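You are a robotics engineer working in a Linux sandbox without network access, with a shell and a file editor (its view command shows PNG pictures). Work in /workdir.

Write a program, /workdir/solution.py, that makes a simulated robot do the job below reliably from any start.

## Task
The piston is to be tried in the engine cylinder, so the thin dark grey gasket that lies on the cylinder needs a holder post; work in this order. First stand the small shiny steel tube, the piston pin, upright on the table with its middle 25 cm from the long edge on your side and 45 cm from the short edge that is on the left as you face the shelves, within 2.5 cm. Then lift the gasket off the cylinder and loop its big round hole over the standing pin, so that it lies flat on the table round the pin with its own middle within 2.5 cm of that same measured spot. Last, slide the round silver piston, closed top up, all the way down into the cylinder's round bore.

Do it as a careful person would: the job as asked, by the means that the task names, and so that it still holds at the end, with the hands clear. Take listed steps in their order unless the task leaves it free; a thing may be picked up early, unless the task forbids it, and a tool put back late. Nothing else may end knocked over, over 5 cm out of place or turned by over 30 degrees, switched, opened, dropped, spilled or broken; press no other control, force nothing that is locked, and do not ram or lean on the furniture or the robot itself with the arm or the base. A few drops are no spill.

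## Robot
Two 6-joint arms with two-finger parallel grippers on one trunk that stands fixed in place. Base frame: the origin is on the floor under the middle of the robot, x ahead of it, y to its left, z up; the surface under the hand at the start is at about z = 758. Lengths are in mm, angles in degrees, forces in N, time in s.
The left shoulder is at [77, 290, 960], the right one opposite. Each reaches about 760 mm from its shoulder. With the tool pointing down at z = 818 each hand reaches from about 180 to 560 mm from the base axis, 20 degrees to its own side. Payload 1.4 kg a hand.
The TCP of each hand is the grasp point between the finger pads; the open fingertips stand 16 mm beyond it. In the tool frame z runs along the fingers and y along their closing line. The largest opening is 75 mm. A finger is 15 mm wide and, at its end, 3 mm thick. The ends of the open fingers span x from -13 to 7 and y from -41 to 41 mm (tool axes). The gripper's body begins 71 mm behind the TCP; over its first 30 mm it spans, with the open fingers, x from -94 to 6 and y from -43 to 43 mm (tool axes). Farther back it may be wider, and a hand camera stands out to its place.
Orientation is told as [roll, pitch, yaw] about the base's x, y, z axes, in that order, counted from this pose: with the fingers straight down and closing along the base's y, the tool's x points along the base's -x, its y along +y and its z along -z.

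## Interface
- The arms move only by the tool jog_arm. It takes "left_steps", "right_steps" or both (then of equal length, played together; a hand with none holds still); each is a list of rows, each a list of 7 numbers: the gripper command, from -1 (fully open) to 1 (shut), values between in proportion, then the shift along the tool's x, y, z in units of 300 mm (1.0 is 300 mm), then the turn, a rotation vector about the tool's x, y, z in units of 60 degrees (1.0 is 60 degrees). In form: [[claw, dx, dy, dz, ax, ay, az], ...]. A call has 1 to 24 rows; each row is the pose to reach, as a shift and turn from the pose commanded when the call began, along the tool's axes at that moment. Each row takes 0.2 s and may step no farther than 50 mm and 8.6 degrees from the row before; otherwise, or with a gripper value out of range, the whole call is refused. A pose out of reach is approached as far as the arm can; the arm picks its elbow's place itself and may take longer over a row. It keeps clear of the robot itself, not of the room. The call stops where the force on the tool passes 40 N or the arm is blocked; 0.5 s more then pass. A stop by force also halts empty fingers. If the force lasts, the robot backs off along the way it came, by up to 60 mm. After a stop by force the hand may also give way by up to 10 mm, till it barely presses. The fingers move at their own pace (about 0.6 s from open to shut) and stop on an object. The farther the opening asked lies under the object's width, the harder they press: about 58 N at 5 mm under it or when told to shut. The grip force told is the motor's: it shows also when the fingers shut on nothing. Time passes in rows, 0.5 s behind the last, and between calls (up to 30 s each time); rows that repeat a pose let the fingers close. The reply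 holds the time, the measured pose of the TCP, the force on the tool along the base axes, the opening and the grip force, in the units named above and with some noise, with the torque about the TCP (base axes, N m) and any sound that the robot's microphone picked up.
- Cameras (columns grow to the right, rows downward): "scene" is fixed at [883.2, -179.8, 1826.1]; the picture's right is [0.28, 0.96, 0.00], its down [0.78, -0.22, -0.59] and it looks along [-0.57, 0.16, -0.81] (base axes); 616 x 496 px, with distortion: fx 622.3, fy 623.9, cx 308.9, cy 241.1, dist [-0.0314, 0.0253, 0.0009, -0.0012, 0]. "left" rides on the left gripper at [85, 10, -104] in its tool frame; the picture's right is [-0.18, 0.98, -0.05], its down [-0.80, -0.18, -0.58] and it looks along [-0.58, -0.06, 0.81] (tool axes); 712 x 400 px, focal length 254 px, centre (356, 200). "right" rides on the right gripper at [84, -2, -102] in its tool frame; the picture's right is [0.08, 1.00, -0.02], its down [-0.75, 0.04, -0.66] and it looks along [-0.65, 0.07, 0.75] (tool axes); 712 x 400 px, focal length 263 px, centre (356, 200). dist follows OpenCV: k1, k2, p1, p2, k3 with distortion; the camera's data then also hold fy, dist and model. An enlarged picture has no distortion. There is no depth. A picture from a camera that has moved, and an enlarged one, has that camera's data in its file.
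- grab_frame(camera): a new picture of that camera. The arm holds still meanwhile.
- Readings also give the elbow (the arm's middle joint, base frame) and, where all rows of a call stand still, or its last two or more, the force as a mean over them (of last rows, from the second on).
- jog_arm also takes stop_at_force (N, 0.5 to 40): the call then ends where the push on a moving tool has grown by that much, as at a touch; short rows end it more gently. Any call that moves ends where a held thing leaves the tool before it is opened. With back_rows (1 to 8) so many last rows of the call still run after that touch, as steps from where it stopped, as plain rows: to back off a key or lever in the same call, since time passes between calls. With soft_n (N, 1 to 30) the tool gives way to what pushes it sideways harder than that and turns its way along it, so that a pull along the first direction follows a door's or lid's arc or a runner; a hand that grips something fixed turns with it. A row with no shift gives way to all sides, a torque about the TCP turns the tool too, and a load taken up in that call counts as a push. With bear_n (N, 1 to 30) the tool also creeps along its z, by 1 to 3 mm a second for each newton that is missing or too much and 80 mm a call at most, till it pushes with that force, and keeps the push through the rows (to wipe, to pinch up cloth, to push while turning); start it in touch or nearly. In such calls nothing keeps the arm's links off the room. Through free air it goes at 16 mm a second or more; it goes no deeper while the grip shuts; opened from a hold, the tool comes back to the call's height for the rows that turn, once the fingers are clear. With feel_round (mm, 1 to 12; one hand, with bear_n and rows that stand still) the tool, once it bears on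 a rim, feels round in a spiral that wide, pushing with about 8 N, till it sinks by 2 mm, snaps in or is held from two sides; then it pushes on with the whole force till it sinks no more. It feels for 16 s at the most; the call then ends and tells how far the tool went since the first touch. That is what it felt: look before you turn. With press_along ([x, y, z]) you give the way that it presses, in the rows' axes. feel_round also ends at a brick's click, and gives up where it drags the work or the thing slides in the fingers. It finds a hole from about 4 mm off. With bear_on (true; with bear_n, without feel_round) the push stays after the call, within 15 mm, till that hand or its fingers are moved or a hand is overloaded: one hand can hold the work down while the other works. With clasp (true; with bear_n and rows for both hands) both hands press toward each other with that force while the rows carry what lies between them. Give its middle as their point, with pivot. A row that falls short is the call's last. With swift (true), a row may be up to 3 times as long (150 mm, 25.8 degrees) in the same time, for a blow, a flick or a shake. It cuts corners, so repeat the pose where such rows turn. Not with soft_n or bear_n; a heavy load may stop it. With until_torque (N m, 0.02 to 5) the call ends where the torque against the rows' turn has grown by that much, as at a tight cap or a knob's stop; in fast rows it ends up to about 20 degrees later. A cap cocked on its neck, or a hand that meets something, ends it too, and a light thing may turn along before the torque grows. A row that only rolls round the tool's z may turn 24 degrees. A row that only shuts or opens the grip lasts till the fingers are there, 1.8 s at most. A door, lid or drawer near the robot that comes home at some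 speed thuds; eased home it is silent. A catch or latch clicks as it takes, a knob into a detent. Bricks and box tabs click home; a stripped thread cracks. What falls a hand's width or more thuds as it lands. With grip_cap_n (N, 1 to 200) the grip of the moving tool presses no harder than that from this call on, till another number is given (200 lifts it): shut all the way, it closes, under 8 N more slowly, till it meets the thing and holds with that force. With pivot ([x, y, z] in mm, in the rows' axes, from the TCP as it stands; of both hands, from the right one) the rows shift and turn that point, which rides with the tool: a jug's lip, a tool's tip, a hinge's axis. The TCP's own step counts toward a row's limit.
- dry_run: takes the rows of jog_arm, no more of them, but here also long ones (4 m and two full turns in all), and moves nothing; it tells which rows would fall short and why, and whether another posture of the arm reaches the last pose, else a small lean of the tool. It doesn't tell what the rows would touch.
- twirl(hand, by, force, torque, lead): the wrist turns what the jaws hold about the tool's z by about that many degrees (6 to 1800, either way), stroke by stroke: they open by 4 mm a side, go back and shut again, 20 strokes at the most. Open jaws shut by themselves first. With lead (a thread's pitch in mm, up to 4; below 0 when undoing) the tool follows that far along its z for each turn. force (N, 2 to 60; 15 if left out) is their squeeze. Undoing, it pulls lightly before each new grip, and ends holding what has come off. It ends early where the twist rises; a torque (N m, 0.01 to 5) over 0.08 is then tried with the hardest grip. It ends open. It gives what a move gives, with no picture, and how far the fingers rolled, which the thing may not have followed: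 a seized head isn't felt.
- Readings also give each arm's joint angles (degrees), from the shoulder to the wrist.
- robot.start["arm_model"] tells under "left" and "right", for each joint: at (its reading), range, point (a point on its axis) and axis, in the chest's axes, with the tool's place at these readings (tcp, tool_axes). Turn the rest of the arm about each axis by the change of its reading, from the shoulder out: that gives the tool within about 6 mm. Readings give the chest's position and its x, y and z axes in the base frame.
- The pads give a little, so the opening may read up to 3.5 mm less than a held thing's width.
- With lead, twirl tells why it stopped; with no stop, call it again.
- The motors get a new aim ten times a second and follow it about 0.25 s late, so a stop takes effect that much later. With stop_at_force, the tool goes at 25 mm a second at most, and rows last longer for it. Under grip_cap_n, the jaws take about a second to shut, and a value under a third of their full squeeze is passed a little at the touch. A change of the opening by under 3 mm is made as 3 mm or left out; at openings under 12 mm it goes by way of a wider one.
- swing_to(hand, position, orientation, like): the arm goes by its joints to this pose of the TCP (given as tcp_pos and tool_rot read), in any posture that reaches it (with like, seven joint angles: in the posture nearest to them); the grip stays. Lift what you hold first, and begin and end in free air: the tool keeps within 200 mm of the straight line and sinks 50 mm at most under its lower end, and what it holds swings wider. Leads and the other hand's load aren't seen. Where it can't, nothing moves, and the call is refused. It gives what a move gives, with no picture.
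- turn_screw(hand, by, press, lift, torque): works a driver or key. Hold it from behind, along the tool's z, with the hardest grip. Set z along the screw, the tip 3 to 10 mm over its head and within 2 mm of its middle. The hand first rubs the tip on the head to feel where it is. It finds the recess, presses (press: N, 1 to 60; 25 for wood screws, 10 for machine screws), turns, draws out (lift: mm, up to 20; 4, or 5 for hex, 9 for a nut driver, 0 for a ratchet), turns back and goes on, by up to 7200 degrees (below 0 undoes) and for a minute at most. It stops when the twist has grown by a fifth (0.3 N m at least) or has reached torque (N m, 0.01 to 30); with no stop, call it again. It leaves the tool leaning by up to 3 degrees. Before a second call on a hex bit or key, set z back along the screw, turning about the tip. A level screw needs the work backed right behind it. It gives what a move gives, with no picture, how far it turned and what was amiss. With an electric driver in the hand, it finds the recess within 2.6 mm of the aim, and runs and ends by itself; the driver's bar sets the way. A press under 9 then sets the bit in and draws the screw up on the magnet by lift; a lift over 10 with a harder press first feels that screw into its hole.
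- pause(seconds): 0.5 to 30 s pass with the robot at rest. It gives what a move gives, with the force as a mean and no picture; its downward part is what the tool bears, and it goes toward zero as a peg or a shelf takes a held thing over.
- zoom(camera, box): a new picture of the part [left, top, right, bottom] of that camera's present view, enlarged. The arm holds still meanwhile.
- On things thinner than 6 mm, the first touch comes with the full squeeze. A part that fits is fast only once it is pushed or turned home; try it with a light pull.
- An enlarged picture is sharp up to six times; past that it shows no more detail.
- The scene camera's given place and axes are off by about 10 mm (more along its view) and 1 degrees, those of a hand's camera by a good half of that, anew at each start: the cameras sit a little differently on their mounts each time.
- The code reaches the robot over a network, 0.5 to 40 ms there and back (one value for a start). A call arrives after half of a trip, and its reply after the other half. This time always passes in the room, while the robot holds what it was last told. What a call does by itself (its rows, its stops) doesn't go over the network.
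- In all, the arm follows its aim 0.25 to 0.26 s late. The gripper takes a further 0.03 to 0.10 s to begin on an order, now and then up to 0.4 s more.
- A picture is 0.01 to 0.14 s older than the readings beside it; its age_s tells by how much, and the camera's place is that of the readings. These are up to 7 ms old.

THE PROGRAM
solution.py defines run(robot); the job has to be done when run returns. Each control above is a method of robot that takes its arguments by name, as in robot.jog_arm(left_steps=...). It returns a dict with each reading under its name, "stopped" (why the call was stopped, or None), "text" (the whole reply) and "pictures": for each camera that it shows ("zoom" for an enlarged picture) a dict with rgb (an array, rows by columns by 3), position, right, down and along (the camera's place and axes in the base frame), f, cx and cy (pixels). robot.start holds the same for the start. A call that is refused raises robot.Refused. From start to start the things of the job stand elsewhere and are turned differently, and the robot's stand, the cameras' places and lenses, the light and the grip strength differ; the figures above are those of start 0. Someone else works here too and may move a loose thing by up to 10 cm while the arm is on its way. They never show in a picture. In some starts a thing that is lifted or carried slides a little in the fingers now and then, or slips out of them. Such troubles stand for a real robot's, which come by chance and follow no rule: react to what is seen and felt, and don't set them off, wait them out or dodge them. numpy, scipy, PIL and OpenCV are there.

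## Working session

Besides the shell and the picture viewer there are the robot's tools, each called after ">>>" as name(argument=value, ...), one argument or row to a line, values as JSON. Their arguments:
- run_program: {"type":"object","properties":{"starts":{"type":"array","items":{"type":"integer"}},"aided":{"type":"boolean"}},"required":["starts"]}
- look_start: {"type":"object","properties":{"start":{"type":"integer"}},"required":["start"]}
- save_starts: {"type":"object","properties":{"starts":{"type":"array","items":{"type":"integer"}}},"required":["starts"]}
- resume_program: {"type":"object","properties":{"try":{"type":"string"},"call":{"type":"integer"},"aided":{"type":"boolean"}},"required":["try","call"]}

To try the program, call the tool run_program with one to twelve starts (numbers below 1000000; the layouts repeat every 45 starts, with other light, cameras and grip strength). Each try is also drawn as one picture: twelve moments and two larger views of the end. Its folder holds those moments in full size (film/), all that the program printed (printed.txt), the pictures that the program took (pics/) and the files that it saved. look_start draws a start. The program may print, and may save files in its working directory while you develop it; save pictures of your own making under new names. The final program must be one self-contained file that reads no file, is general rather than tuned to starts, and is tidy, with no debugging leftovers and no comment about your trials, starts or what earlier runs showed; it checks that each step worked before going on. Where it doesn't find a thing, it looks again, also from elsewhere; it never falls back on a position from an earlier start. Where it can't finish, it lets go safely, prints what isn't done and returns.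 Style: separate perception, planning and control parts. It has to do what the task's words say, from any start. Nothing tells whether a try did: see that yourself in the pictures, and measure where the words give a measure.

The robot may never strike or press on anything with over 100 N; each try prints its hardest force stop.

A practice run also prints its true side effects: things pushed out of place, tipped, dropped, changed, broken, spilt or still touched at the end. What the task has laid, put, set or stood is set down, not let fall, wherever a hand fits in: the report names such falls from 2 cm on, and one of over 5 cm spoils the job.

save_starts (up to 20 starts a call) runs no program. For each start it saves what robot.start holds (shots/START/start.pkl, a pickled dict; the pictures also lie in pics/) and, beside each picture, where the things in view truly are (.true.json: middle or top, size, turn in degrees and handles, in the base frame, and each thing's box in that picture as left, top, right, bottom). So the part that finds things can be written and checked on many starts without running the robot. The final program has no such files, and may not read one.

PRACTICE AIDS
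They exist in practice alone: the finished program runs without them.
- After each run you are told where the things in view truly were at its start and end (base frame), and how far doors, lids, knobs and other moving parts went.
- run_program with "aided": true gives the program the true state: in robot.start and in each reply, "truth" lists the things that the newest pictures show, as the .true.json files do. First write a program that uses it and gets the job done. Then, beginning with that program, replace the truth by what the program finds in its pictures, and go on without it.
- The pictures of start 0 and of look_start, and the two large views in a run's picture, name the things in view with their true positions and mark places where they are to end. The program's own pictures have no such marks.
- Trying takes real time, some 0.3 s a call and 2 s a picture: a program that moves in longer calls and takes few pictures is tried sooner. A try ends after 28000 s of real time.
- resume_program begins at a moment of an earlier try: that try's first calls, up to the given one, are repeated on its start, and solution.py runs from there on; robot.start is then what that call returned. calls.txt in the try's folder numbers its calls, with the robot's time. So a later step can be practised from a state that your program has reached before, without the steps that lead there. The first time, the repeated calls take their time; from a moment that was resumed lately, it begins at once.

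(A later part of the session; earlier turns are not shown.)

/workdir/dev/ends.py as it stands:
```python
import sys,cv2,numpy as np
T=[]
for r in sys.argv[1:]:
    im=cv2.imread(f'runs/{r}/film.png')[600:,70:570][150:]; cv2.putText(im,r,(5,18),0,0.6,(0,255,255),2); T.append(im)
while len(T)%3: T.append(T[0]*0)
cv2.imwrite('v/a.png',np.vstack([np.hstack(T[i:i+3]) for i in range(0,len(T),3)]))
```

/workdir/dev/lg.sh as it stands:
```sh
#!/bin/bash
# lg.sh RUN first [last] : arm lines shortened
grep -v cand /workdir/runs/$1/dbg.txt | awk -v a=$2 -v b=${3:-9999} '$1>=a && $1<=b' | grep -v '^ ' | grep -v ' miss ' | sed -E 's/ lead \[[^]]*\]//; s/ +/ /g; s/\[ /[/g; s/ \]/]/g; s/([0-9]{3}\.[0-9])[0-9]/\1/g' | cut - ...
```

```bash
cd /workdir && grep -h "PLAN\|SETBACK\|HOLD\|GLANCE\|MEASURE\|ENTRY" runs/065_start35/dbg.txt | awk '$1>140' | sed -E 's/ +/ /g' | cut -c1-150; cat dev/ov.py; python3 dev/ends.py 065_start41 065_start86 065_start131
```

```text
144 MEASURE piston [ 203.19 -111.7 800.63] [ 0. 0.05 -1.24] 24.89 1.12 0.99 0.95 tilted 0.17 0.99
150 MEASURE cylinder [ 351.71 -149.65 833.31] [-0.28 -0.23 -0.82] -95.62 1.12 0.95 0.97 tilted 0.39 0.95
150 PLAN piston right room 1.0 lean -0.0 swing -40.0 0.0 firm 1.0
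153 GLANCE piston [ 204.17 -110.69 799.95] [ 0.98 1.01 -0.67] 115.26 0.82
158 HOLD piston [ 0.13 -0.14 0.9 ] -0.09 0.39 tilted [ 2.11 -0.09 -0.08] [ 0.81 -0.49] 0.42
158 SETBACK the piston has slid in the fingers
160 HOLD piston [-0.09 -0.25 0.78] 1.22 0.36 tilted [ 2.81 -0.16 -0.41] [ 1.61 -0.62] 0.35
180 MEASURE pin [413.93 115.75 808.98] [-0.18 -0.42 0.22] -3.22 1.03 0.99 0.86 tilted 0.38 0.98
186 MEASURE gasket [418.83 123.81 759.97] [-0.12 -0.52 -1.19] -117.44 0.97 0.94 0.72 tilted 0.34 0.93
195 MEASURE piston [ 204.32 -111.73 800.46] [-1.12 -1.33 -1.4 ] 114.77 1.12 0.99 0.94 tilted 0.68 0.99
201 MEASURE cylinder [ 351.79 -149.52 833. ] [ 0.08 0.13 -1.13] -95.64 1.12 0.94 0.98 tilted 0.42 0.95
201 PLAN piston right room 1.0 lean -0.0 swing -40.0 0.0 firm 1.0
204 GLANCE piston [ 204.74 -111.33 800.16] [ 0.42 0.4 -0.3 ] -154.92 0.84
210 HOLD piston [ 1.26 0.25 -0.41] 0.63 0.46 tilted [-0.51 0.23 0.87] [0.03 0.65] 0.41
210 SETBACK the piston has slid in the fingers
212 HOLD piston [-0.66 -0.13 0.67] -0.4 0.29 tilted [ 0.34 -0.72 -0.03] [ 0.15 -1.19] 0.32
233 MEASURE pin [414.1 115.72 808.63] [ 0.17 -0.02 -0.14] -3.21 1.03 0.96 0.85 tilted 0.35 0.97
239 MEASURE gasket [418.86 123.9 760.12] [ 0.02 0.09 -1.04] -117.43 0.97 0.92 0.7 tilted 0.29 0.92
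248 MEASURE piston [ 204.11 -112.48 800.54] [-0.63 -1.15 -1.32] -155.05 1.12 1.0 0.88 tilted 0.96 0.99
254 MEASURE cylinder [ 351.55 -149.77 833.23] [-0.24 -0.25 -0.9 ] -95.63 1.12 0.94 0.97 tilted 0.47 0.94
254 PLAN piston right room 1.0 lean -0.0 swing -60.0 0.0 firm 1.0
257 GLANCE piston [ 204.75 -112.37 800.5 ] [ 0.64 0.11 -0.04] -155.06 0.75
263 HOLD piston [-2.01 0.13 1.46] -3.89 0.33 tilted [ 2.51 -0.22 -0.95] [1.09 0.06] 0.38
263 SETBACK the piston has slid in the fingers
265 HOLD piston [-1.02 0.13 1.26] 0.64 0.33 tilted [ 0.49 -0.05 0.94] [ 1.35 -0.17] 0.32
284 MEASURE pin [414.29 115.64 808.34] [ 0.19 -0.09 -0.42] -3.19 1.03 0.98 0.86 tilted 0.33 0.97
290 MEASURE gasket [418.78 124.07 760.16] [-0.08 0.17 -1. ] -117.46 0.97 0.93 0.73 tilted 0.29 0.91
299 MEASURE piston [ 204.42 -112.44 800.85] [-0.34 -0.07 -1.02] -155.04 1.12 0.99 0.95 tilted 0.12 0.99
305 MEASURE cylinder [ 351.65 -149.54 833.12] [ 0.1 0.23 -1.01] -95.62 1.12 0.95 0.97 tilted 0.36 0.96
305 PLAN piston right room 1.0 lean -0.0 swing -60.0 0.0 firm 1.0
308 GLANCE piston [ 204.86 -112.07 801.36] [0.44 0.37 0.51] -154.88 0.84
313 HOLD piston [ 0.04 -11.38 -1.59] -0.66 0.16 tilted [-16.83 1.98 -6.94] [-9.64 1.46] 0.21
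313 SETBACK the piston has slid in the fingers
315 HOLD piston [ -1.76 -16.04 0.32] -6.39 0.14 tilted [ 39.93 -5.65 -10.42] [24.73 -0.92] 0.38
335 MEASURE pin [413.95 115.91 808.84] [-0.33 0.28 0.08] -3.17 1.03 0.97 0.85 tilted 0.35 0.98
341 MEASURE gasket [418.78 124.21 760.07] [-0.01 0.14 -1.1 ] -117.37 0.97 0.91 0.71 tilted 0.44 0.89
350 MEASURE piston [ 200.23 -112.14 800.59] [-4.63 -0.07 -1.27] -151.69 1.12 0.99 0.95 tilted 0.21 0.99
356 MEASURE cylinder [ 351.83 -149.41 832.98] [ 0.18 0.13 -1.15] -95.6 1.12 0.95 0.96 tilted 0.34 0.95
356 PLAN piston right room 0.5 lean -0.0 swing -60.0 0.0 firm 1.0
359 GLANCE piston [ 201.27 -112.04 799.71] [ 1.04 0.1 -0.88] -61.55 0.5
359 SETBACK the piston is not where it was
370 MEASURE pin [412.25 113.29 809.07] [-1.71 -2.63 0.3 ] -3.15 1.03 0.96 0.84 tilted 0.49 0.96
376 MEASURE gasket [417.03 121.29 760.26] [-1.74 -2.92 -0.91] -117.12 0.97 0.92 0.66 tilted 0.58 0.89
385 MEASURE piston [ 199.25 -115.97 800.34] [-0.97 -3.83 -1.53] -61.62 1.12 0.97 0.8 tilted 0.25 0.97
391 MEASURE cylinder [ 351. -152.79 832.94] [-0.83 -3.38 -1.19] -95.39 1.12 0.95 0.97 tilted 0.37 0.95
391 PLAN piston right room 0.33 lean -0.0 swing -60.0 0.0 firm 1.0
394 GLANCE piston [ 198.8 -115.24 801.48] [-0.45 0.74 1.14] -61.18 0.52
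394 SETBACK the piston is not where it was
405 MEASURE pin [414.03 115.59 808.95] [1.78 2.3 0.18] -3.12 1.03 0.97 0.87 tilted 0.18 0.97
411 MEASURE gasket [417.11 121.26 760.4 ] [ 0.08 -0.03 -0.77] -117.18 0.97 0.91 0.74 tilted 0.59 0.86
420 MEASURE piston [ 199.6 -112.81 800.72] [ 0.35 3.17 -1.15] -61.96 1.12 0.98 0.79 tilted 0.17 0.97
426 MEASURE cylinder [ 350.63 -153.2 833.15] [-0.37 -0.41 -0.98] -95.47 1.12 0.95 0.96 tilted 0.23 0.95
426 PLAN piston right room 0.26 lean -15.0 swing -50.0 40.0 firm 1.0
429 GLANCE piston [ 197.93 -115.98 801.97] [-1.67 -3.17 1.25] -61.49 0.96
439 HOLD piston [ 0.67 0.06 -1.12] -0.23 0.95 tilted [ 0.82 0.05 -0.69] [ 1.42 -0.01] 1.0
442 HOLD piston [-0.55 -1.5 -0.51] 5.79 0.95 tilted [-0.48 -1.21 -1.64] [-0.82 -2.04] 0.99
443 GLANCE cylinder [ 350.22 -153.93 834.21] [-0.41 -0.73 1.07] -95.47 0.95
445 ENTRY dip [-4.14 0.47 -2.86] 7.19 -172.53
446 ENTRY lean [ 1.39 0.01 -2.02] 4.79 -172.53
448 HOLD piston [-0.26 0.01 0.14] 0.16 0.97 tilted [-0.25 0.11 -0.36] [-0.33 -0.92] 0.95
448 ENTRY roll [ 0.4 -0.99 -3.26] -0.65 -172.53
449 ENTRY wobble [ -1.43 -4.26 -13.14] 0.59 -172.53
450 ENTRY wobble [ -2.78 -4.87 -20.34] 0.77 -172.53
451 ENTRY wobble [ -3.25 -5.56 -28.23] 0.84 -172.53
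452 ENTRY wobble [ -3.82 -6.24 -31.73] 0.92 -172.53
464 MEASURE pin [414.06 115.52 809. ] [ 0.03 -0.07 0.24] -3.11 1.03 0.98 0.84 tilted 0.38 0.96
470 MEASURE gasket [416.92 121.09 760.56] [-0.2 -0.17 -0.61] -117.25 0.97 0.91 0.67 tilted 0.57 0.9
478 MEASURE cylinder [ 353.59 -146.92 833.4 ] [ 3.36 7.01 -0.73] -101.02 1.12 0.95 0.86 tilted 0.33 0.94
exec(open('/workdir/dev/rp.py').read())
run=sys.argv[1]; calls=[int(a) for a in sys.argv[2:]]
V={v.call:v for v in loadviews(run)}
S=pickle.load(open(f'runs/{run}/states.pkl','rb'))
un = lambda t: t and Thing(dict(pin=PIN, piston=PISTON, gasket=GASKET, cylinder=CYLINDER)[t[0]], *t[1:])
fs=[]
for c in calls:
    c=min(k for k in V if k>=c); v=V[c]; s=pickle.loads(S[min(c,max(S))]); sets=[]
    for t in map(un,s['things']):
        p,_,f=t.outline(v); sets.append(p[f])
    for a in s['arms']:
        if a['load']:
            t=un(a['load']).moved(v.tool); p,_,f=t.outline(v); sets.append(p[f])
    cv2.imwrite(f'v/o{c}.png',overlay(v,*sets)); fs.append(f'v/o{c}.png')
mont(fs,'v/a.png',2,1)
```

View /workdir/v/a.png

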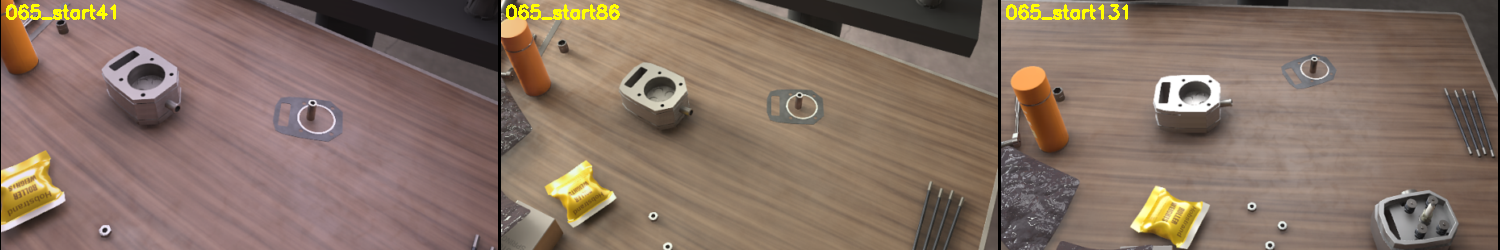

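```bash
cd /workdir && python3 dev/ov.py 065_start35 158 313 359 439; for r in 86 41; do grep -h "PLAN\|SETBACK\|GLANCE\|REGRIP\|SLID" runs/065_start$r/dbg.txt | sed -E 's/ +/ /g' | cut -c1-120; done; for r in 40 85 130 131; do grep -h "PLAN pin\|GLANCE pin" runs/065_start$r/dbg.txt| sed -E 's/ +/ /g'; done
```

```text
49 PLAN pin right room 0.53 lean 64.0 swing -10.0 0.0 firm 2.5
52 GLANCE pin [764.55 -99.11 803.5 ] [ 0.05 -1.86 -0.76] -0.98 0.89
89 SLIDE -135 [-29.3 36.6 -0. ]
89 PLAN gasket right room 1.0 lean 25.0 swing 0.0 -4.77 firm 1.0
92 GLANCE gasket [ 568.26 -212.62 834.12] [ 0.94 -2.33 -0.01] -96.94 0.9
103 SLID [(array([-26.79, 37.99, 1.06]), np.float64(0.868995633187773))]
103 SLIDE -135 [ 0.66 1.69 -0. ]
103 PLAN gasket right room 1.0 lean 20.0 swing 18.77 18.94 firm 1.0
106 GLANCE gasket [ 541.72 -176.48 833.86] [ 0.25 -1.85 -1.32] -101.62 0.85
153 PLAN piston right room 1.0 lean 20.0 swing 0.0 0.0 firm 1.0
156 GLANCE piston [ 393.62 -229.23 801.89] [16.87 5.67 1.29] 112.8 0.09
156 SETBACK the piston is not where it was
193 PLAN piston right room 1.0 lean 25.0 swing 0.0 0.0 firm 1.0
196 GLANCE piston [ 456.17 -185.23 801.32] [1.44 2.58 0.26] 103.11 0.88
206 GLANCE cylinder [ 566.29 -216.28 833.06] [ 1.6 -1.1 -0.09] -97.01 0.94
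218 GLANCE cylinder [ 566.56 -215.79 833.33] [0.26 0.5 0.27] -98.25 0.92
230 GLANCE cylinder [ 567.24 -216.06 834.33] [ 0.68 -0.27 1. ] -99.45 0.93
263 PLAN piston right room 1.0 lean 20.0 swing 0.0 0.0 firm 1.0
49 PLAN pin right room 0.51 lean 64.0 swing -10.0 0.0 firm 2.5
52 GLANCE pin [ 765.09 -101.49 805.36] [-0.12 -2.7 0.97] 0.01 0.94
87 SLIDE -135 [-29.25 36.64 -0. ]
87 PLAN gasket right room 1.0 lean 25.0 swing 0.0 -4.77 firm 1.0
90 GLANCE gasket [ 567.96 -212.77 834.62] [ 0.41 -0.33 -0.05] -96.95 0.89
100 SLID [(array([-27.31, 36.78, 1.23]), np.float64(0.834061135371179))]
100 SLIDE -135 [-0.91 0.91 -0. ]
100 PLAN gasket right room 1.0 lean 20.0 swing 22.35 18.94 firm 1.0
103 GLANCE gasket [ 540.99 -176.74 834.1 ] [ 0.34 -0.75 -1.76] -98.22 0.87
146 PLAN piston right room 1.0 lean 20.0 swing 0.0 0.0 firm 1.0
149 GLANCE piston [ 374.61 -235.4 801.54] [-1.95 0.44 1.05] 105.94 0.05
149 SETBACK the piston is not where it was
186 PLAN piston right room 1.0 lean 20.0 swing 0.0 0.0 firm 1.0
189 GLANCE piston [ 337.11 -330.66 800.78] [1.15 0.52 0.17] 107.14 0.89
200 GLANCE cylinder [ 564.99 -216.83 833.23] [ 0.55 -0.25 0.34] -96.94 0.95
49 PLAN pin right room 0.53 lean 46.0 swing -23.0 0.0 firm 0.53
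52 GLANCE pin [ 684.39 -103.75 805.29] [-1.36 -0.04 1.17] -0.85 0.98
49 PLAN pin right room 0.53 lean 45.0 swing -20.0 0.0 firm 0.53
52 GLANCE pin [ 684.37 -107.87 804.76] [-0.22 -2.7 0.78] 0.05 1.0
49 PLAN pin right room 0.53 lean 45.0 swing -20.0 0.0 firm 0.53
52 GLANCE pin [ 686.13 -102.81 804.63] [ 0.32 -1.55 0.29] 0.05 0.98
49 PLAN pin right room 0.54 lean 64.0 swing -10.0 0.0 firm 2.5
52 GLANCE pin [761.23 -99.63 804.84] [-3.46 0.58 0.61] 0.32 0.98
```

View /workdir/v/a.png

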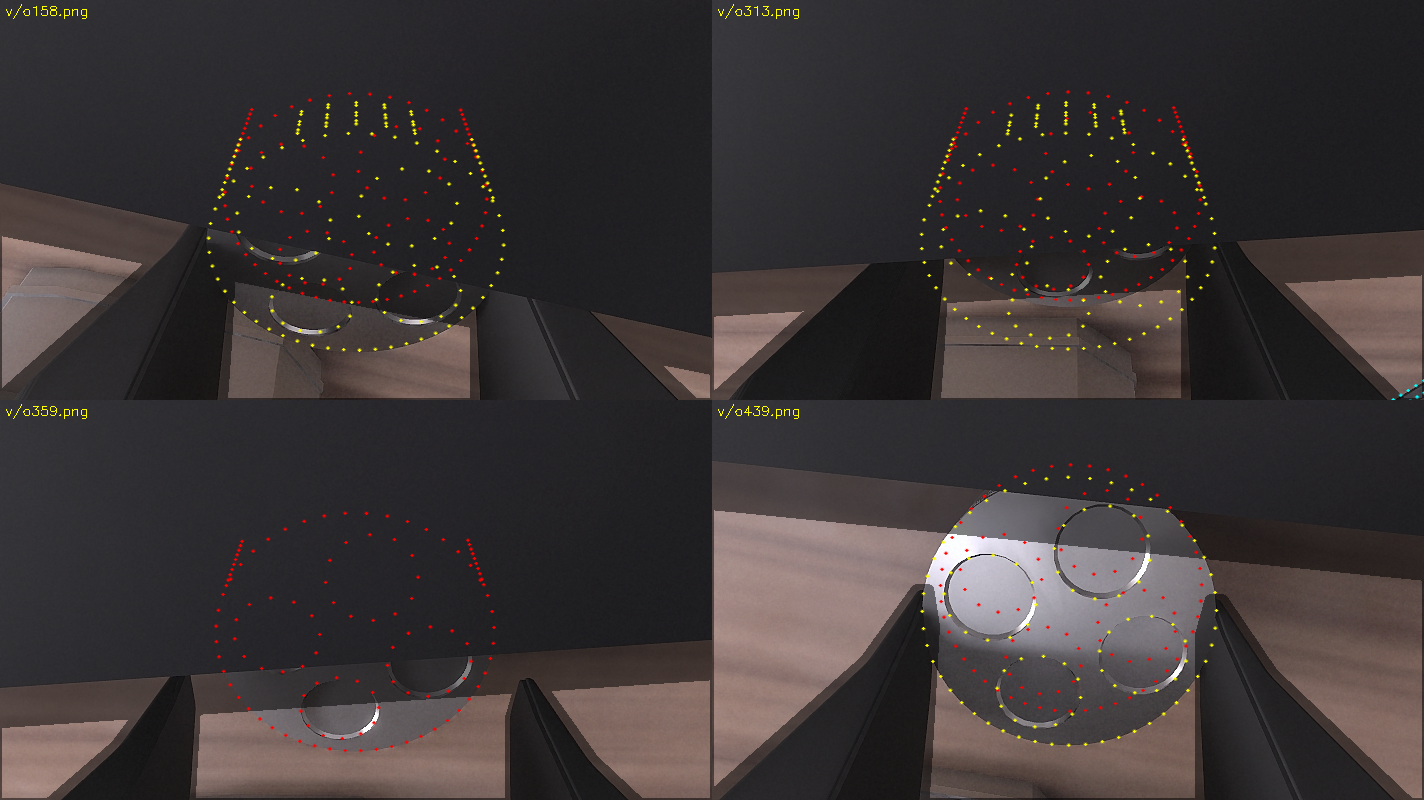

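```bash
cd /workdir && dev/lg.sh 065_start35 308 316; dev/lg.sh 065_start35 433 440; echo;  grep -h "PLAN\|SETBACK\|HOLD\|GLANCE\|MEASURE\|ENTRY\|BORE" runs/065_start86/dbg.txt | awk '$1>192' | sed -E 's/ +/ /g' | cut -c1-130
```

```text
308 GLANCE piston [204.8 -112.0 801.3] [0.44 0.37 0.51] -154.8 0.84
309 r 628.1 [204.3 -112.0 806.0] F [1. 0.1 1.7] w 75.0 0.1 
310 r 630.1 [204.3 -112.3 779.0] F [-1.3 0. 1.8] w 75.0 0.0 
311 r 631.4 [204.1 -112.4 779.2] F [-0.6 -0.7 3.4] w 70.2 56.0 
312 r 633.4 [204.5 -112.6 778.6] F [-1.1 -0.5 -4.1] w 69.6 56.0 
313 TRUTH {'piston': ([204.0, -112.0, 781.0], 29.0, 0)}
313 HOLD piston [0.04 -11.38 -1.59] -0.66 0.16 tilted [-16.83 1.98 -6.94] [-9.64 1.46] 0.21
313 SETBACK the piston has slid in the fingers
314 r 639.2 [204.8 -112.2 777.3] F [-0.8 0.2 0.2] w 69.6 55.8 
315 TRUTH {'piston': ([202.0, -111.0, 779.0], 28.0, 1)}
315 HOLD piston [-1.76 -16.04 0.32] -6.39 0.14 tilted [39.93 -5.65 -10.42] [24.73 -0.92] 0.38
316 r 643.2 [204.2 -112.9 772.5] F [-2.7 -1.8 8.5] w 69.6 55.1 
433 r 883.7 [197.4 -116.4 806.6] F [-0.2 -2. -0.1] w 75.0 0.1 
434 r 885.2 [197.9 -116.4 794.0] F [-2.6 -0.3 5.5] w 74.8 0.1 
435 r 886.6 [198.2 -116.1 793.6] F [-2.4 -1.4 8.5] w 74.8 0.1 
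436 r 887.7 [198.4 -115.8 793.5] F [-3.4 -1.3 9.6] w 74.8 0.0 
437 r 889.1 [198.4 -116.1 793.4] F [-2.9 -1.8 11.] w 70.6 56.0 
438 r 891.0 [197.2 -116.7 778.6] F [-1.7 0.4 -3.8] w 70.6 55.9 
439 TRUTH {'piston': ([202.0, -112.0, 792.0], 29.0, 0)}
439 HOLD piston [0.67 0.06 -1.12] -0.23 0.95 tilted [0.82 0.05 -0.69] [1.42 -0.01] 1.0
440 r 896.6 [351.4 -152.9 850.3] F [-0.9 -0.3 -0.1] w 69.8 51.4 

193 MEASURE cylinder [ 564.69 -215.18 833.16] [-3.52 -4.06 -0.67] -96.7 1.11 0.9 0.97 tilted 0.56 0.89
193 PLAN piston right room 1.0 lean 25.0 swing 0.0 0.0 firm 1.0
196 GLANCE piston [ 456.17 -185.23 801.32] [1.44 2.58 0.26] 103.11 0.88
202 HOLD piston [ 0.39 -0.07 -0.57] -0.5 0.83 tilted [ 0.31 -0.1 -0.55] [0.08 0.04] 0.83
205 HOLD piston [-0.09 0.13 -0.16] -0.01 0.85 tilted [-0.1 0.12 -0.15] [0.01 0.01] 0.84
206 GLANCE cylinder [ 566.29 -216.28 833.06] [ 1.6 -1.1 -0.09] -97.01 0.94
210 ENTRY dip [-4.64 -1.2 -3.12] 7.09 -82.92
211 ENTRY lean [ 2.4 -0.88 -2.73] 5.33 -82.92
213 HOLD piston [ 0.13 -0.04 0.05] -0.05 0.83 tilted [-1.29 -0.36 1.82] [-1.35 -0.26] 0.84
213 ENTRY roll [ 2.83 -1.09 1.01] -1.03 -82.92
217 HOLD piston [ 0.26 -0.18 -0.18] -0.14 0.82 tilted [ 1.45 0.12 -1.82] [1.4 0.31] 0.85
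218 GLANCE cylinder [ 566.56 -215.79 833.33] [0.26 0.5 0.27] -98.25 0.92
221 ENTRY dip [-4.24 -1.14 -3.37] 7.1 -83.64
222 ENTRY lean [ 3.66 -0.89 -2.78] 5.32 -83.64
224 HOLD piston [-0.1 0.34 -0. ] 0.03 0.84 tilted [-0.11 0.34 0. ] [ 0.04 -0.14] 0.84
224 ENTRY roll [ 3.12 -0.49 -0.34] -0.99 -83.64
229 HOLD piston [ 0.27 -0.09 -0.05] 0.01 0.83 tilted [ 0.21 -0.11 -0.02] [0.02 0.08] 0.84
230 GLANCE cylinder [ 567.24 -216.06 834.33] [ 0.68 -0.27 1. ] -99.45 0.93
232 ENTRY dip [-3.26 -1.55 -4.45] 7.19 -84.77
233 ENTRY lean [ 3.13 -0.66 -2.7 ] 5.31 -84.77
235 HOLD piston [-0.18 -0.18 0.17] -0.1 0.85 tilted [-0.01 -0.15 0.06] [-0.01 -0.09] 0.81
235 ENTRY roll [ 2.19 -1.16 -2.03] -1.14 -84.77
236 ENTRY wobble [ 1.06 -1.64 -13.33] -0.05 -84.77
237 ENTRY wobble [ 0.72 -1.23 -18.2 ] -0.02 -84.77
249 MEASURE pin [442.92 73.64 804.5 ] [-0.03 0.22 0.24] 38.18 1.08 0.94 0.91 tilted 0.86 0.86
255 MEASURE gasket [439.04 81.7 760.74] [ 0.03 0.11 -0.45] -70.76 0.99 0.92 0.77 tilted 0.28 0.92
263 MEASURE cylinder [ 567.42 -211.71 832.47] [ 0.18 4.35 -1.36] -98.57 1.11 0.9 0.89 tilted 0.4 0.89
263 BORE [-1.28 -0.31 8.65] 1.2 0.73
263 PLAN piston right room 1.0 lean 20.0 swing 0.0 0.0 firm 1.0
281 MEASURE pin [444.07 75.49 804.42] [1.15 1.85 0.16] 38.14 1.08 0.95 0.89 tilted 0.96 0.86
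287 MEASURE gasket [440.02 83.55 760.74] [ 0.98 1.85 -0.45] -70.53 0.99 0.92 0.75 tilted 0.22 0.91
295 MEASURE cylinder [ 567.37 -213.04 833.02] [-0.04 -1.34 -0.8 ] -98.71 1.11 0.93 0.9 tilted 0.37 0.92
295 BORE [-0.85 0.68 0.31] 1.33 0.83
```

```bash
cd /workdir && ls && wc -l src/* && cat build.sh && cat dev/sub.py && grep -n "def \|^class " src/40_plan.py src/50_control.py src/55_bench.py src/60_job.py
```

```text
__pycache__
build.sh
dev
final_v1.py
mont.py
pics
pnp0.py
runs
shots
solution.py
src
src_old1
src_old10
src_old11
src_old2
src_old3
src_old4
src_old5
src_old6
src_old7
src_old8
src_old9
start0
summ.py
v
   181 src/00_head.py
   281 src/10_view.py
   280 src/20_survey.py
    53 src/30_table.py
   544 src/35_things.py
   416 src/40_plan.py
   245 src/50_control.py
   210 src/55_bench.py
   383 src/60_job.py
  2593 total
#!/bin/bash
# build.sh dev [extra.py] | final
cd /workdir
if [ "$1" = final ]; then cat src/*.py | grep -v '#DBG' > solution.py; else cat src/*.py $2 dev/wrap.py > solution.py; fi
python3 -m py_compile solution.py && wc -l solution.py
def sub(path, *pairs):
    path='/workdir/src/'+path
    s=open(path).read()
    for a,b in pairs:
        if isinstance(a,tuple):
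            assert s.count(a[0])==1,(path,a,s.count(a[0]))
            i=s.index(a[0]); j=s.index(a[1],i+1) if a[1] else len(s); s=s[:i]+b+s[j:]; continue
        assert s.count(a)==1,(path,a,s.count(a))
        s=s.replace(a,b)
    open(path,'w').write(s)
src/40_plan.py:29:def tool_at(tool_point, place, rotation):
src/40_plan.py:34:def way_out(tool):
src/40_plan.py:39:def fingertips(tool, opening=0.0):
src/40_plan.py:44:def hand_balls(arm, opening):
src/40_plan.py:56:def clearance(tool, balls, obstacles, table=True):
src/40_plan.py:63:def stands_free(thing, obstacles):
src/40_plan.py:67:def hiding(obstacles, eye, place):
src/40_plan.py:74:def in_sight(arm, tool, place, obstacles):
src/40_plan.py:78:def bearing(arm, place):
src/40_plan.py:82:def permitted(arm, joints):
src/40_plan.py:90:def reach(arm, tool):
src/40_plan.py:96:def nearest_first(arms, place):
src/40_plan.py:100:def ease(arm, tool, balls, obstacles, rise):
src/40_plan.py:119:def easiest(options):
src/40_plan.py:129:def tour_poses(arm, aside):
src/40_plan.py:141:def viewpoint(arms, place, obstacles, swing):
src/40_plan.py:143:    def options(swing):
src/40_plan.py:158:def lookout(grip, thing, least, obstacles):
src/40_plan.py:165:def route(arm, goal, obstacles, gap=15.0, stride=22.0):
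src/40_plan.py:189:class Grip:
src/40_plan.py:202:    def on(self, thing, back=0.0):
src/40_plan.py:207:    def slip(self):
src/40_plan.py:212:def stances(arms, thing):
src/40_plan.py:224:def pin_grips(arms, pin):
src/40_plan.py:236:def piston_grips(arms, piston):
src/40_plan.py:238:    def rank(numbered_stance):
src/40_plan.py:249:def gasket_grips(arms, gasket, walls=GASKET_WALLS):
src/40_plan.py:265:def touches(arms, thing, places):
src/40_plan.py:273:def sliding_touches(arms, gasket, way, over):
src/40_plan.py:280:def overhang(gasket, cylinder, wall):
src/40_plan.py:287:def turned(grip, target, pivot, swings=SWINGS):
src/40_plan.py:293:def upright_at(places, obstacles, offset=0.0):
src/40_plan.py:295:    def targets(grip, thing):
src/40_plan.py:304:def lying_at(places, obstacles):
src/40_plan.py:306:    def targets(grip, thing):
src/40_plan.py:319:def transfers(thing, grips, targets, obstacles, rise=45.0):
src/40_plan.py:327:        def putting(target):
src/40_plan.py:338:def best_transfer(name, options):
src/40_plan.py:346:class Entry:
src/40_plan.py:357:    def __init__(self, arm, cylinder, aside=0.0):
src/40_plan.py:360:        def room(way):
src/40_plan.py:367:    def depth(self):
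src/40_plan.py:371:    def finger_room(self):
src/40_plan.py:375:    def tilt(self):
src/40_plan.py:378:    def resting_depth(self, tilt):
src/40_plan.py:382:    def tool(self, height, way=0.0, tilt=0.0, twist=0.0):
src/40_plan.py:388:    def hovering(self, height):
src/40_plan.py:391:    def dipping(self):
src/40_plan.py:396:    def take_touch(self):
src/40_plan.py:400:    def rolling(self, final_tilt):
src/40_plan.py:407:    def wobbling(self, width, downward=1):
src/50_control.py:5:class Arm:
src/50_control.py:15:    def __init__(self, robot, hand):
src/50_control.py:26:    def pose(self):
src/50_control.py:30:    def position(self):
src/50_control.py:34:    def posture(self):
src/50_control.py:38:    def holds(self):
src/50_control.py:43:    def held(self):
src/50_control.py:48:    def work_point(self):
src/50_control.py:52:    def placing(self, target, above):
src/50_control.py:56:    def play_rows(self, aims, **options):
src/50_control.py:79:    def regain_aim(self):
src/50_control.py:90:    def split(self, start, end):
src/50_control.py:97:    def take_readings(self, reply, aims):
src/50_control.py:114:    def lead_for(self, joints, push=0.0):
src/50_control.py:120:    def line(self, start, seed, goal, stride, stray):
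src/50_control.py:131:    def follow(self, path, push=0.0, keep_lead=False):
src/50_control.py:143:    def move(self, goal, stride=10.0, push=0.0, keep_lead=False, stray=1.0):
src/50_control.py:150:    def trace(self, course):
src/50_control.py:159:    def rise(self, height, stride=8.0):
src/50_control.py:162:    def press(self, push=0.0):
src/50_control.py:168:    def miss(self, goal):
src/50_control.py:171:    def settle(self, goal, within=0.6):
src/50_control.py:190:    def lower(self, goal, step=3.0):
src/50_control.py:203:    def set_opening(self, opening, squeeze=200.0):
src/50_control.py:208:class Cameras:
src/50_control.py:211:    def __init__(self, robot, arms):
src/50_control.py:215:    def view(self, arm, picture):
src/50_control.py:224:    def find_fingers(self, arm):
src/50_control.py:229:    def look(self, arm):
src/50_control.py:232:    def close_up(self, arm, points, margin=15.0):
src/55_bench.py:11:def around(place, radius):
src/55_bench.py:15:class Bench:
src/55_bench.py:18:    def __init__(self, robot):
src/55_bench.py:26:    def surveyed(self):
src/55_bench.py:30:    def spot(self):
src/55_bench.py:34:    def rests(self):
src/55_bench.py:38:    def all_but(self, *shapes):
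src/55_bench.py:41:    def park(self, arm):
src/55_bench.py:45:    def go(self, arm, goal):
src/55_bench.py:51:    def tour(self):
src/55_bench.py:64:    def survey(self):
src/55_bench.py:77:    def note(self, thing):
src/55_bench.py:86:    def seen(self, shape):
src/55_bench.py:92:    def at_rest(self, thing):
src/55_bench.py:99:    def candidates(self, shape, views, region):
src/55_bench.py:111:    def look_closely(self, thing):
src/55_bench.py:123:    def measure(self, thing, views):
src/55_bench.py:135:    def inspect(self, thing):
src/55_bench.py:150:    def find(self, shape):
src/55_bench.py:152:        def first_confirmed(views, region):
src/55_bench.py:166:    def free_places(self, thing):
src/55_bench.py:168:        def suits(place):
src/55_bench.py:178:    def glance(self, arm, thing):
src/55_bench.py:190:    def check_hold(self, arm):
src/60_job.py:5:class Handler:
src/60_job.py:8:    def __init__(self, bench):
src/60_job.py:12:    def approach(self, grip, thing, within):
src/60_job.py:26:    def pick_up(self, thing, grip):
src/60_job.py:48:    def check_grip(self, grip):
src/60_job.py:56:    def put_down(self, arm, target):
src/60_job.py:67:    def transfer(self, name, options):
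src/60_job.py:72:    def stand(self, thing, places):
src/60_job.py:78:        def options(targets):
src/60_job.py:88:    def set_aside(self, thing):
src/60_job.py:95:    def let_go(self, arm, rise):
src/60_job.py:105:    def put_back(self, arm):
src/60_job.py:115:    def free_hands(self):
src/60_job.py:128:    def transfer_gasket(self, targets):
src/60_job.py:133:        def options(walls, way=np.zeros(3)):
src/60_job.py:138:        def merit(walls, way):
src/60_job.py:144:        def free(way):
src/60_job.py:169:    def pick_up_squarely(self, gasket, grip):
src/60_job.py:183:    def slide_gasket(self, way, over):
src/60_job.py:213:    def work_piston_in(self, grip, aside):
src/60_job.py:250:    def push_piston_home(self, piston):
src/60_job.py:271:class Job:
src/60_job.py:276:    def __init__(self, robot):
src/60_job.py:285:    def work(self):
src/60_job.py:307:    def finish(self):
src/60_job.py:314:    def off_spot(self, place):
src/60_job.py:317:    def pin_stands(self):
src/60_job.py:321:    def stand_pin(self):
src/60_job.py:330:    def gasket_is_looped(self):
src/60_job.py:336:    def loop_gasket(self):
src/60_job.py:346:    def piston_is_home(self):
src/60_job.py:350:    def insert_piston(self):
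src/60_job.py:376:def run(robot):
```

```bash
cd /workdir && sed -n 1,345p src/40_plan.py
```

```text
# ======================================================================================
# Planning
# ======================================================================================

BODY = [PLATFORM, ((-52, -52, 850), (52, 52, 1800)),
        ((0, 238, 850), (122, 362, 1110)), ((0, -362, 850), (122, -238, 1110))]
BODY_GAP = 18.0
FINGER_ROOM = 20.0
IN_SIGHT = np.array([20.0, 0.0, 100.0])
LEANS = (0, 10, 20, 25, 30, 35, 38, 40, 45, 50, 53, 56, 58, 60, 62, 63, 64, 65, 66)
ANY_LEAN = (15, 0, 30, -15, 45, -30, -45, 52, 60, -60, -90, -75, 75, 90, -105, -120, -135)
SWINGS = (0, 20, -20, 40, -40, 60, -60, 85, -85, 105, -105)
STANCES = sorted(itertools.product(LEANS, SWINGS), key=lambda pair: pair[0] + abs(pair[1]))
STANCES += itertools.product((0, -15, 20, -30, *range(36, 69, 2)),
                             (10, -10, 16, -16, 23, -23, 30, -30, 50, -50))
EASY_ELBOW = 50.0
# Rows of x, y, z, yaw, lean and side for the tool, and then of joint angles.
TOUR = {"left": [(330, 250, 980, 0, 0, 0), (400, 400, 1000, 35, 5, 0), (380, 420, 980, 85, 0, 0),
                 (400, 230, 960, 55, 5, -15), (330, 120, 920, -30, -10, 0),
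                 (360, 40, 940, -80, 5, 0), (450, 80, 930, -10, 10, -15),
                 (600, 100, 940, -25, 40, 0), (560, 250, 930, 10, 25, 0)],
        "right": [(330, -180, 980, 0, 0, 0), (330, -80, 920, -15, -8, 0),
                  (400, -20, 940, 20, 5, 15), (380, -100, 970, 85, 0, 0),
                  (450, -70, 940, 70, 15, -10), (580, -80, 940, 25, 35, 0),
                  (500, -180, 930, 5, 15, -10)]}
OUTSTRETCHED = np.array([(14, 62, 25, 72, 88, -35), (28, 60, 24, 84, 92, 30)], float)


def tool_at(tool_point, place, rotation):
    """The tool pose with this rotation that has a point of the tool at a place."""
    return pose(place - rotation @ tool_point, rotation)


def way_out(tool):
    """The most upward direction in which open fingers slide off what is between them."""
    return unit(EZ - tool[2, 1] * tool[:3, 1])


def fingertips(tool, opening=0.0):
    return carry(tool, np.vstack(gripper_hulls(opening)[:2]))


def hand_balls(arm, opening):
    """Balls (x, y, z, radius) in the tool frame that enclose the hand."""
    pairs = np.array([pair for hull in gripper_hulls(opening)
                      for pair in itertools.combinations(hull, 2)])
    points = np.unique(np.vstack(np.linspace(pairs[:, 0], pairs[:, 1], 4)).round(1), axis=0)
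    aside = arm.true.stated_mount[1, 3]
    stalk = np.linspace((70, aside, -124, 9), (-44, 0, -160, 9), 8)
    camera = list(itertools.product((72, 87), (aside - 3, aside + 3), [-121], [15]))
    wrist = [(-44, 0, -140, 45), (-44, 0, -210, 55), (-115, 0, -190, 45)]
    return np.vstack([points @ np.eye(3, 4), stalk, camera, wrist])


def clearance(tool, balls, obstacles, table=True):
    """The least gap between the hand's balls and the obstacles, the platform and the table."""
    centres = carry(tool, balls[:, :3])
    gaps = [thing.distance(centres) for thing in obstacles] + [box_distance(centres, *PLATFORM)]
    return (np.min(gaps + [centres[:, 2] - TABLE_Z] * table, 0) - balls[:, 3]).min()


def stands_free(thing, obstacles):
    return all(other.distance(thing.skin).min() > 5 for other in obstacles)


def hiding(obstacles, eye, place):
    """The obstacles that hide a place from the eye, but for those that are right at it."""
    sight, width = np.linspace(eye, place, 30), np.linspace(0, 12, 30)
    return [other for other in obstacles
            if other.distance(place) > 20 and (other.distance(sight) < width).any()]


def in_sight(arm, tool, place, obstacles):
    return not hiding(obstacles, carry(tool, arm.true.stated_mount[:3, 3]), place)


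def bearing(arm, place):
    return heading(place - arm.linkage.points[0])


def permitted(arm, joints):
    """Whether the robot, which keeps the fully open hand away from its body, takes this posture."""
    balls = hand_balls(arm, MAX_OPENING)
    centres = carry(arm.linkage.forward(joints), balls[:, :3])
    return (all((box_distance(centres, *box) - balls[:, 3]).min() > BODY_GAP for box in BODY)
            and all(np.abs(joints - barred).max() > 8 for barred in arm.barred))


def reach(arm, tool):
    """Permitted joint angles for a tool pose, with room to spare in every joint, or None."""
    joints = arm.true.solve(tool, arm.linkage.home)
    return joints if joints is not None and permitted(arm, joints) else None


def nearest_first(arms, place):
    return sorted(arms, key=lambda arm: length((place - arm.linkage.points[0])[:2]))


def ease(arm, tool, balls, obstacles, rise):
    """From 0 (impossible) to 1, how much room the hand and its joints have as it comes down.

    The fingertips may touch the table, the cylinder and the gasket, but nothing that topples.
    """
    toppling = [thing for thing in obstacles if thing.shape.barrel]
    tips = balls[:, 2] >= -20
    if (clearance(tool, balls, toppling, table=False) < 7
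            or clearance(tool, balls[tips], obstacles) < -1):
        return 0.0
    room = min(1.0, (clearance(tool, balls[~tips], obstacles) + 7) / 17)
    for back in (rise, 0):
        joints = reach(arm, shifted(tool, back * way_out(tool))) if room > 0.25 else None
        if joints is None:
            return 0.0
        room = min(room, joints[2] / EASY_ELBOW, 0.5 + arm.linkage.room(joints) / 16)
    return room


def easiest(options):
    """Of pairs of ease and choice, the first that is quite easy, or else the easiest."""
    best = 0.0, None
    for option in options:
        best = max(best, option, key=lambda pair: pair[0])
        if best[0] >= 1:
            break
    return best


def tour_poses(arm, aside):
    """Tool poses from which to survey the table, the last ones with the arm outstretched."""
    for *place, yaw, lean, side in TOUR[arm.hand]:
        outward = level(bearing(arm, place + aside) - 90)
        for tip in range(0, 32, 4):
            goal = pose(place + aside, turn(tip * outward) @ attitude(yaw, lean, side))
            if reach(arm, goal) is not None:
                yield goal
                break
    yield from map(arm.true.tool, OUTSTRETCHED)


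def viewpoint(arms, place, obstacles, swing):
    """An arm and a tool pose from which its camera sees a place from close by."""
    def options(swing):
        for back, arm, lean, share in itertools.product(
                (0, 40, 90, 160), nearest_first(arms, place), range(0, 51, 10), (1.0, 0.5)):
            yaw = bearing(arm, place) + share * swing
            tool = tool_at(IN_SIGHT, place - back * level(yaw) + back / 2 * EZ, attitude(yaw, lean))
            if (clearance(tool, hand_balls(arm, arm.opening), obstacles) > 25
                    and reach(arm, tool) is not None):
                yield 0.5 + in_sight(arm, tool, place, obstacles), (arm, tool)

    merit, choice = easiest(itertools.chain(options(swing), options(np.sign(swing) * 85)))
    if not merit:
        raise Setback("no hand gets near enough to look")
    return choice


def lookout(grip, thing, least, obstacles):
    """The last pose on the way to a grip from which the other things leave its top in sight."""
    tools = [grip.on(thing, least + more) for more in range(0, 70, 10)]
    return next((tool for tool in tools if in_sight(grip.arm, tool, thing.top, obstacles)
                 and reach(grip.arm, tool) is not None), tools[0])


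def route(arm, goal, obstacles, gap=15.0, stride=22.0):
    """Joint angles that lead up, across and down to the goal, no higher than need be."""
    start, balls, joints = arm.pose, hand_balls(arm, arm.opening), reach(arm, goal)
    if joints is None:
        raise Setback(f"the {arm.hand} arm cannot reach there")
    if arm.load:
        balls = np.vstack([balls, arm.load.skin @ np.eye(3, 4)])
    for z in min(start[2, 3], goal[2, 3]) + np.arange(0, 260, 20):
        first, last = (shifted(end, max(z - end[2, 3], 0) * EZ) for end in (start, goal))
        if min(clearance(end, balls, obstacles) for end in (first, last)) < gap:
            continue
        up = arm.line(start, arm.joints, first, stride, stray=25)
        down = arm.line(goal, joints, last, stride, stray=25)
        if up and down:
            count = int(np.abs(down[-1] - up[-1]).max() * 8 / stride) + 2
            for across in (arm.line(first, up[-1], last, stride, stray=25),
                           list(np.linspace(up[-1], down[-1], count))):
                if across and all(clearance(arm.true.tool(passing), balls, obstacles) > gap - 1
                                  and permitted(arm, passing) for passing in across):
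                    return up + across + down[-2::-1] + [joints]
    raise Setback(f"the {arm.hand} arm finds no free way")


@dataclass
class Grip:
    """A way to hold a thing: the tool's pose in the thing's frame, and the width it closes on.

    Firmness is below 1 where the pads cover less of the thing than they should.
    """

    arm: object
    tool: np.ndarray
    width: float = 0.0
    opening: float = 0.0
    squeeze: float = 200.0
    firmness: float = 1.0

    def on(self, thing, back=0.0):
        tool = thing.frame @ self.tool
        return shifted(tool, back * way_out(tool))

    @property
    def slip(self):
        """How the arm's load has moved in the fingers, in the frame that it should have."""
        return self.tool @ self.arm.load.frame


def stances(arms, thing):
    """Arms, leans and tool rotations with the closing line square to the thing's axis."""
    arms, way = nearest_first(arms, thing.top), heading(thing.axis)
    if thing.level:
        for (lean, swing), arm in itertools.product(STANCES, arms):
            yield arm, lean, attitude(bearing(arm, thing.top) + swing, lean)
    else:
        tipping = turn(thing.tilt * level(way + 90))
        for swing, lean, about, arm in itertools.product(SWINGS[:9], ANY_LEAN, (0, 180), arms):
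            yield arm, lean, tipping @ attitude(way + about + swing, lean)


def pin_grips(arms, pin):
    """Grips on the pin. Far out or behind something, the pads cover only a little of its top."""
    covers = (40, 14, 11, 8.5, 6.5, 5) if pin.level else (40,)
    for cover, (arm, lean, rotation) in itertools.product(covers, stances(arms, pin)):
        inset = np.interp(lean, (0, 40, 58, 64), (0, 5, 5, 0))
        pad_below = np.interp(lean, (0, 45, 61, 64), (1, 8.5, 7, 2.3))
        depth = min(np.interp(lean, (40, 60, 66), (24, 8, 5)), cover - pad_below)
        tool = tool_at(PAD_END - inset * EZ, pin.top - depth * pin.axis, rotation)
        yield Grip(arm, inverse(pin.frame) @ tool, 2 * pin.radius, min(22 + cover, 45), 30,
                   firmness=cover / 16)


def piston_grips(arms, piston):
    """Grips on the piston's upper end. It swivels least if they are deep and over its tongues."""
    def rank(numbered_stance):
        number, (_, _, rotation) = numbered_stance
        return number + 60 * (abs(rotation[:, 1] @ piston.along(EX)) < 0.85)

    upper = piston.flipped if piston.upside_down else piston
    ranked = sorted(enumerate(stances(arms, upper)), key=rank)
    for depth, (_, (arm, lean, rotation)) in itertools.product((21, 12), ranked):
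        tool = tool_at(PAD_END, upper.top - (depth - abs(lean) / 20) * upper.axis, rotation)
        yield Grip(arm, inverse(piston.frame) @ tool, 2 * piston.radius, MAX_OPENING)


def gasket_grips(arms, gasket, walls=GASKET_WALLS):
    """Grips across a wall of the gasket's ring, one finger in the hole and one outside.

    The tapering pads have to be centred on the wall. On the table only their very ends hold it,
    so there they have to stand square and squeeze hard.
    """
    leans, squeeze = ([0], 60) if gasket.on_table else (LEANS + (-15, -30), 20)
    for lean, wall, side, arm in itertools.product(leans, walls, (90, -90), arms):
        middle = np.array([np.interp(lean, (-30, 0, 25), (-5, -2.3, -0.5)), 0,
                           np.interp(lean, (-30, 0), (11, 6.5))])
        width = gasket.scale * GASKET_WALLS[wall]
        tool = tool_at(PAD_END if gasket.on_table else middle,
                       (gasket.radius + width / 2 - 0.5) * level(wall), attitude(wall + side, lean))
        yield Grip(arm, tool, width, width + 15, squeeze)


def touches(arms, thing, places):
    """Poses of the shut fingertips on a thing, upright enough for the rubber pads to touch."""
    for place in places:
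        for arm, lean, rotation in stances(arms, thing):
            if lean <= 40:
                yield Grip(arm, inverse(thing.frame) @ tool_at(FINGERTIP, place, rotation))


def sliding_touches(arms, gasket, way, over):
    """Touches on the gasket's ring for sliding it this way, those that stay over a place first."""
    places = gasket.at(42 * level(np.array([0, 25, -25, 75, -75, 105, -105, 160, -160])))
    places = sorted(places, key=lambda place: length([place - over, place + way - over]).max())
    return touches(arms, gasket, places[:3])


def overhang(gasket, cylinder, wall):
    """The shift that leaves a finger's room between this wall of the gasket and the cylinder."""
    outward = level(gasket.yaw + wall)
    beyond = ((cylinder.skin - cylinder.top) @ outward).max() + FINGER_ROOM - gasket.radius
    return (cylinder.top + beyond * outward - gasket.top) * [1, 1, 0]


def turned(grip, target, pivot, swings=SWINGS):
    """The target turned about an upright through the pivot, the handiest for the arm first."""
    ahead = bearing(grip.arm, pivot) + 90 - heading(grip.on(target)[:3, 1])
    return [target.moved(turn_about(pivot, (ahead + swing) * EZ)) for swing in swings]


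def upright_at(places, obstacles, offset=0.0):
    """A source of targets for transfers: the thing `offset` from a place, turned any free way."""
    def targets(grip, thing):
        for place in places:
            standing = replace(thing, frame=pose(place + (offset, 0, thing.height)))
            yield from (each for each in turned(grip, standing, place)
                        if stands_free(each, obstacles))

    return targets


def lying_at(places, obstacles):
    """A source of targets: a barrel on its side, across the arm, which can then right it."""
    def targets(grip, thing):
        _, closing, pointing = grip.on(thing)[:3, :3].T
        roll = min((turn(angle * closing) for angle in range(-120, 121, 3)),
                   key=lambda rotation: rotation[2] @ pointing + 9 * abs(rotation[2] @ thing.axis))
        for place in places:
            lying = replace(thing, frame=tool_at(-thing.height / 2 * EZ, place + thing.radius * EZ,
                                                 roll @ thing.frame[:3, :3]))
            yield from (each for each in turned(grip, lying, place, (85, -85))
                        if stands_free(each, obstacles))

    return targets


def transfers(thing, grips, targets, obstacles, rise=45.0):
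    """For each grip that can take the thing: its ease, and (thing, grip, best target).

    A grip counts for less once it has been tried in vain more than once.
    """
    for grip in grips:
        balls = hand_balls(grip.arm, grip.opening)

        def putting(target):
            sunk = max(TABLE_Z - fingertips(grip.on(target))[:, 2].min(), 0)
            return ease(grip.arm, grip.on(target, sunk), balls, obstacles, rise - sunk), target

        taking = ease(grip.arm, grip.on(thing), balls, obstacles, 45.0)
        if taking:
            room, target = easiest(map(putting, targets(grip, thing)))
            tries = sum(length(difference(grip.on(thing), tool)) < 15 for tool in grip.arm.tried)
            yield min(taking, room, grip.firmness) / max(tries, 1), (thing, grip, target)


def best_transfer(name, options):
    room, choice = easiest(options)
    if not room:
        raise Setback(f"no arm can move the {name}")
    dbg('PLAN', name, choice[1].arm.hand, 'room', room, 'lean', np.degrees(np.arctan2(-choice[1].tool[2, 0], -choice[1].tool[2, 2])), 'swing', *(wrapped(heading(choice[1].on(t)[:3, 1]) - 90 - bearing(choice[1].arm, t.top)) for t in choice[::2]), 'firm', choice[1].firmness)  #DBG
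    return choice
```

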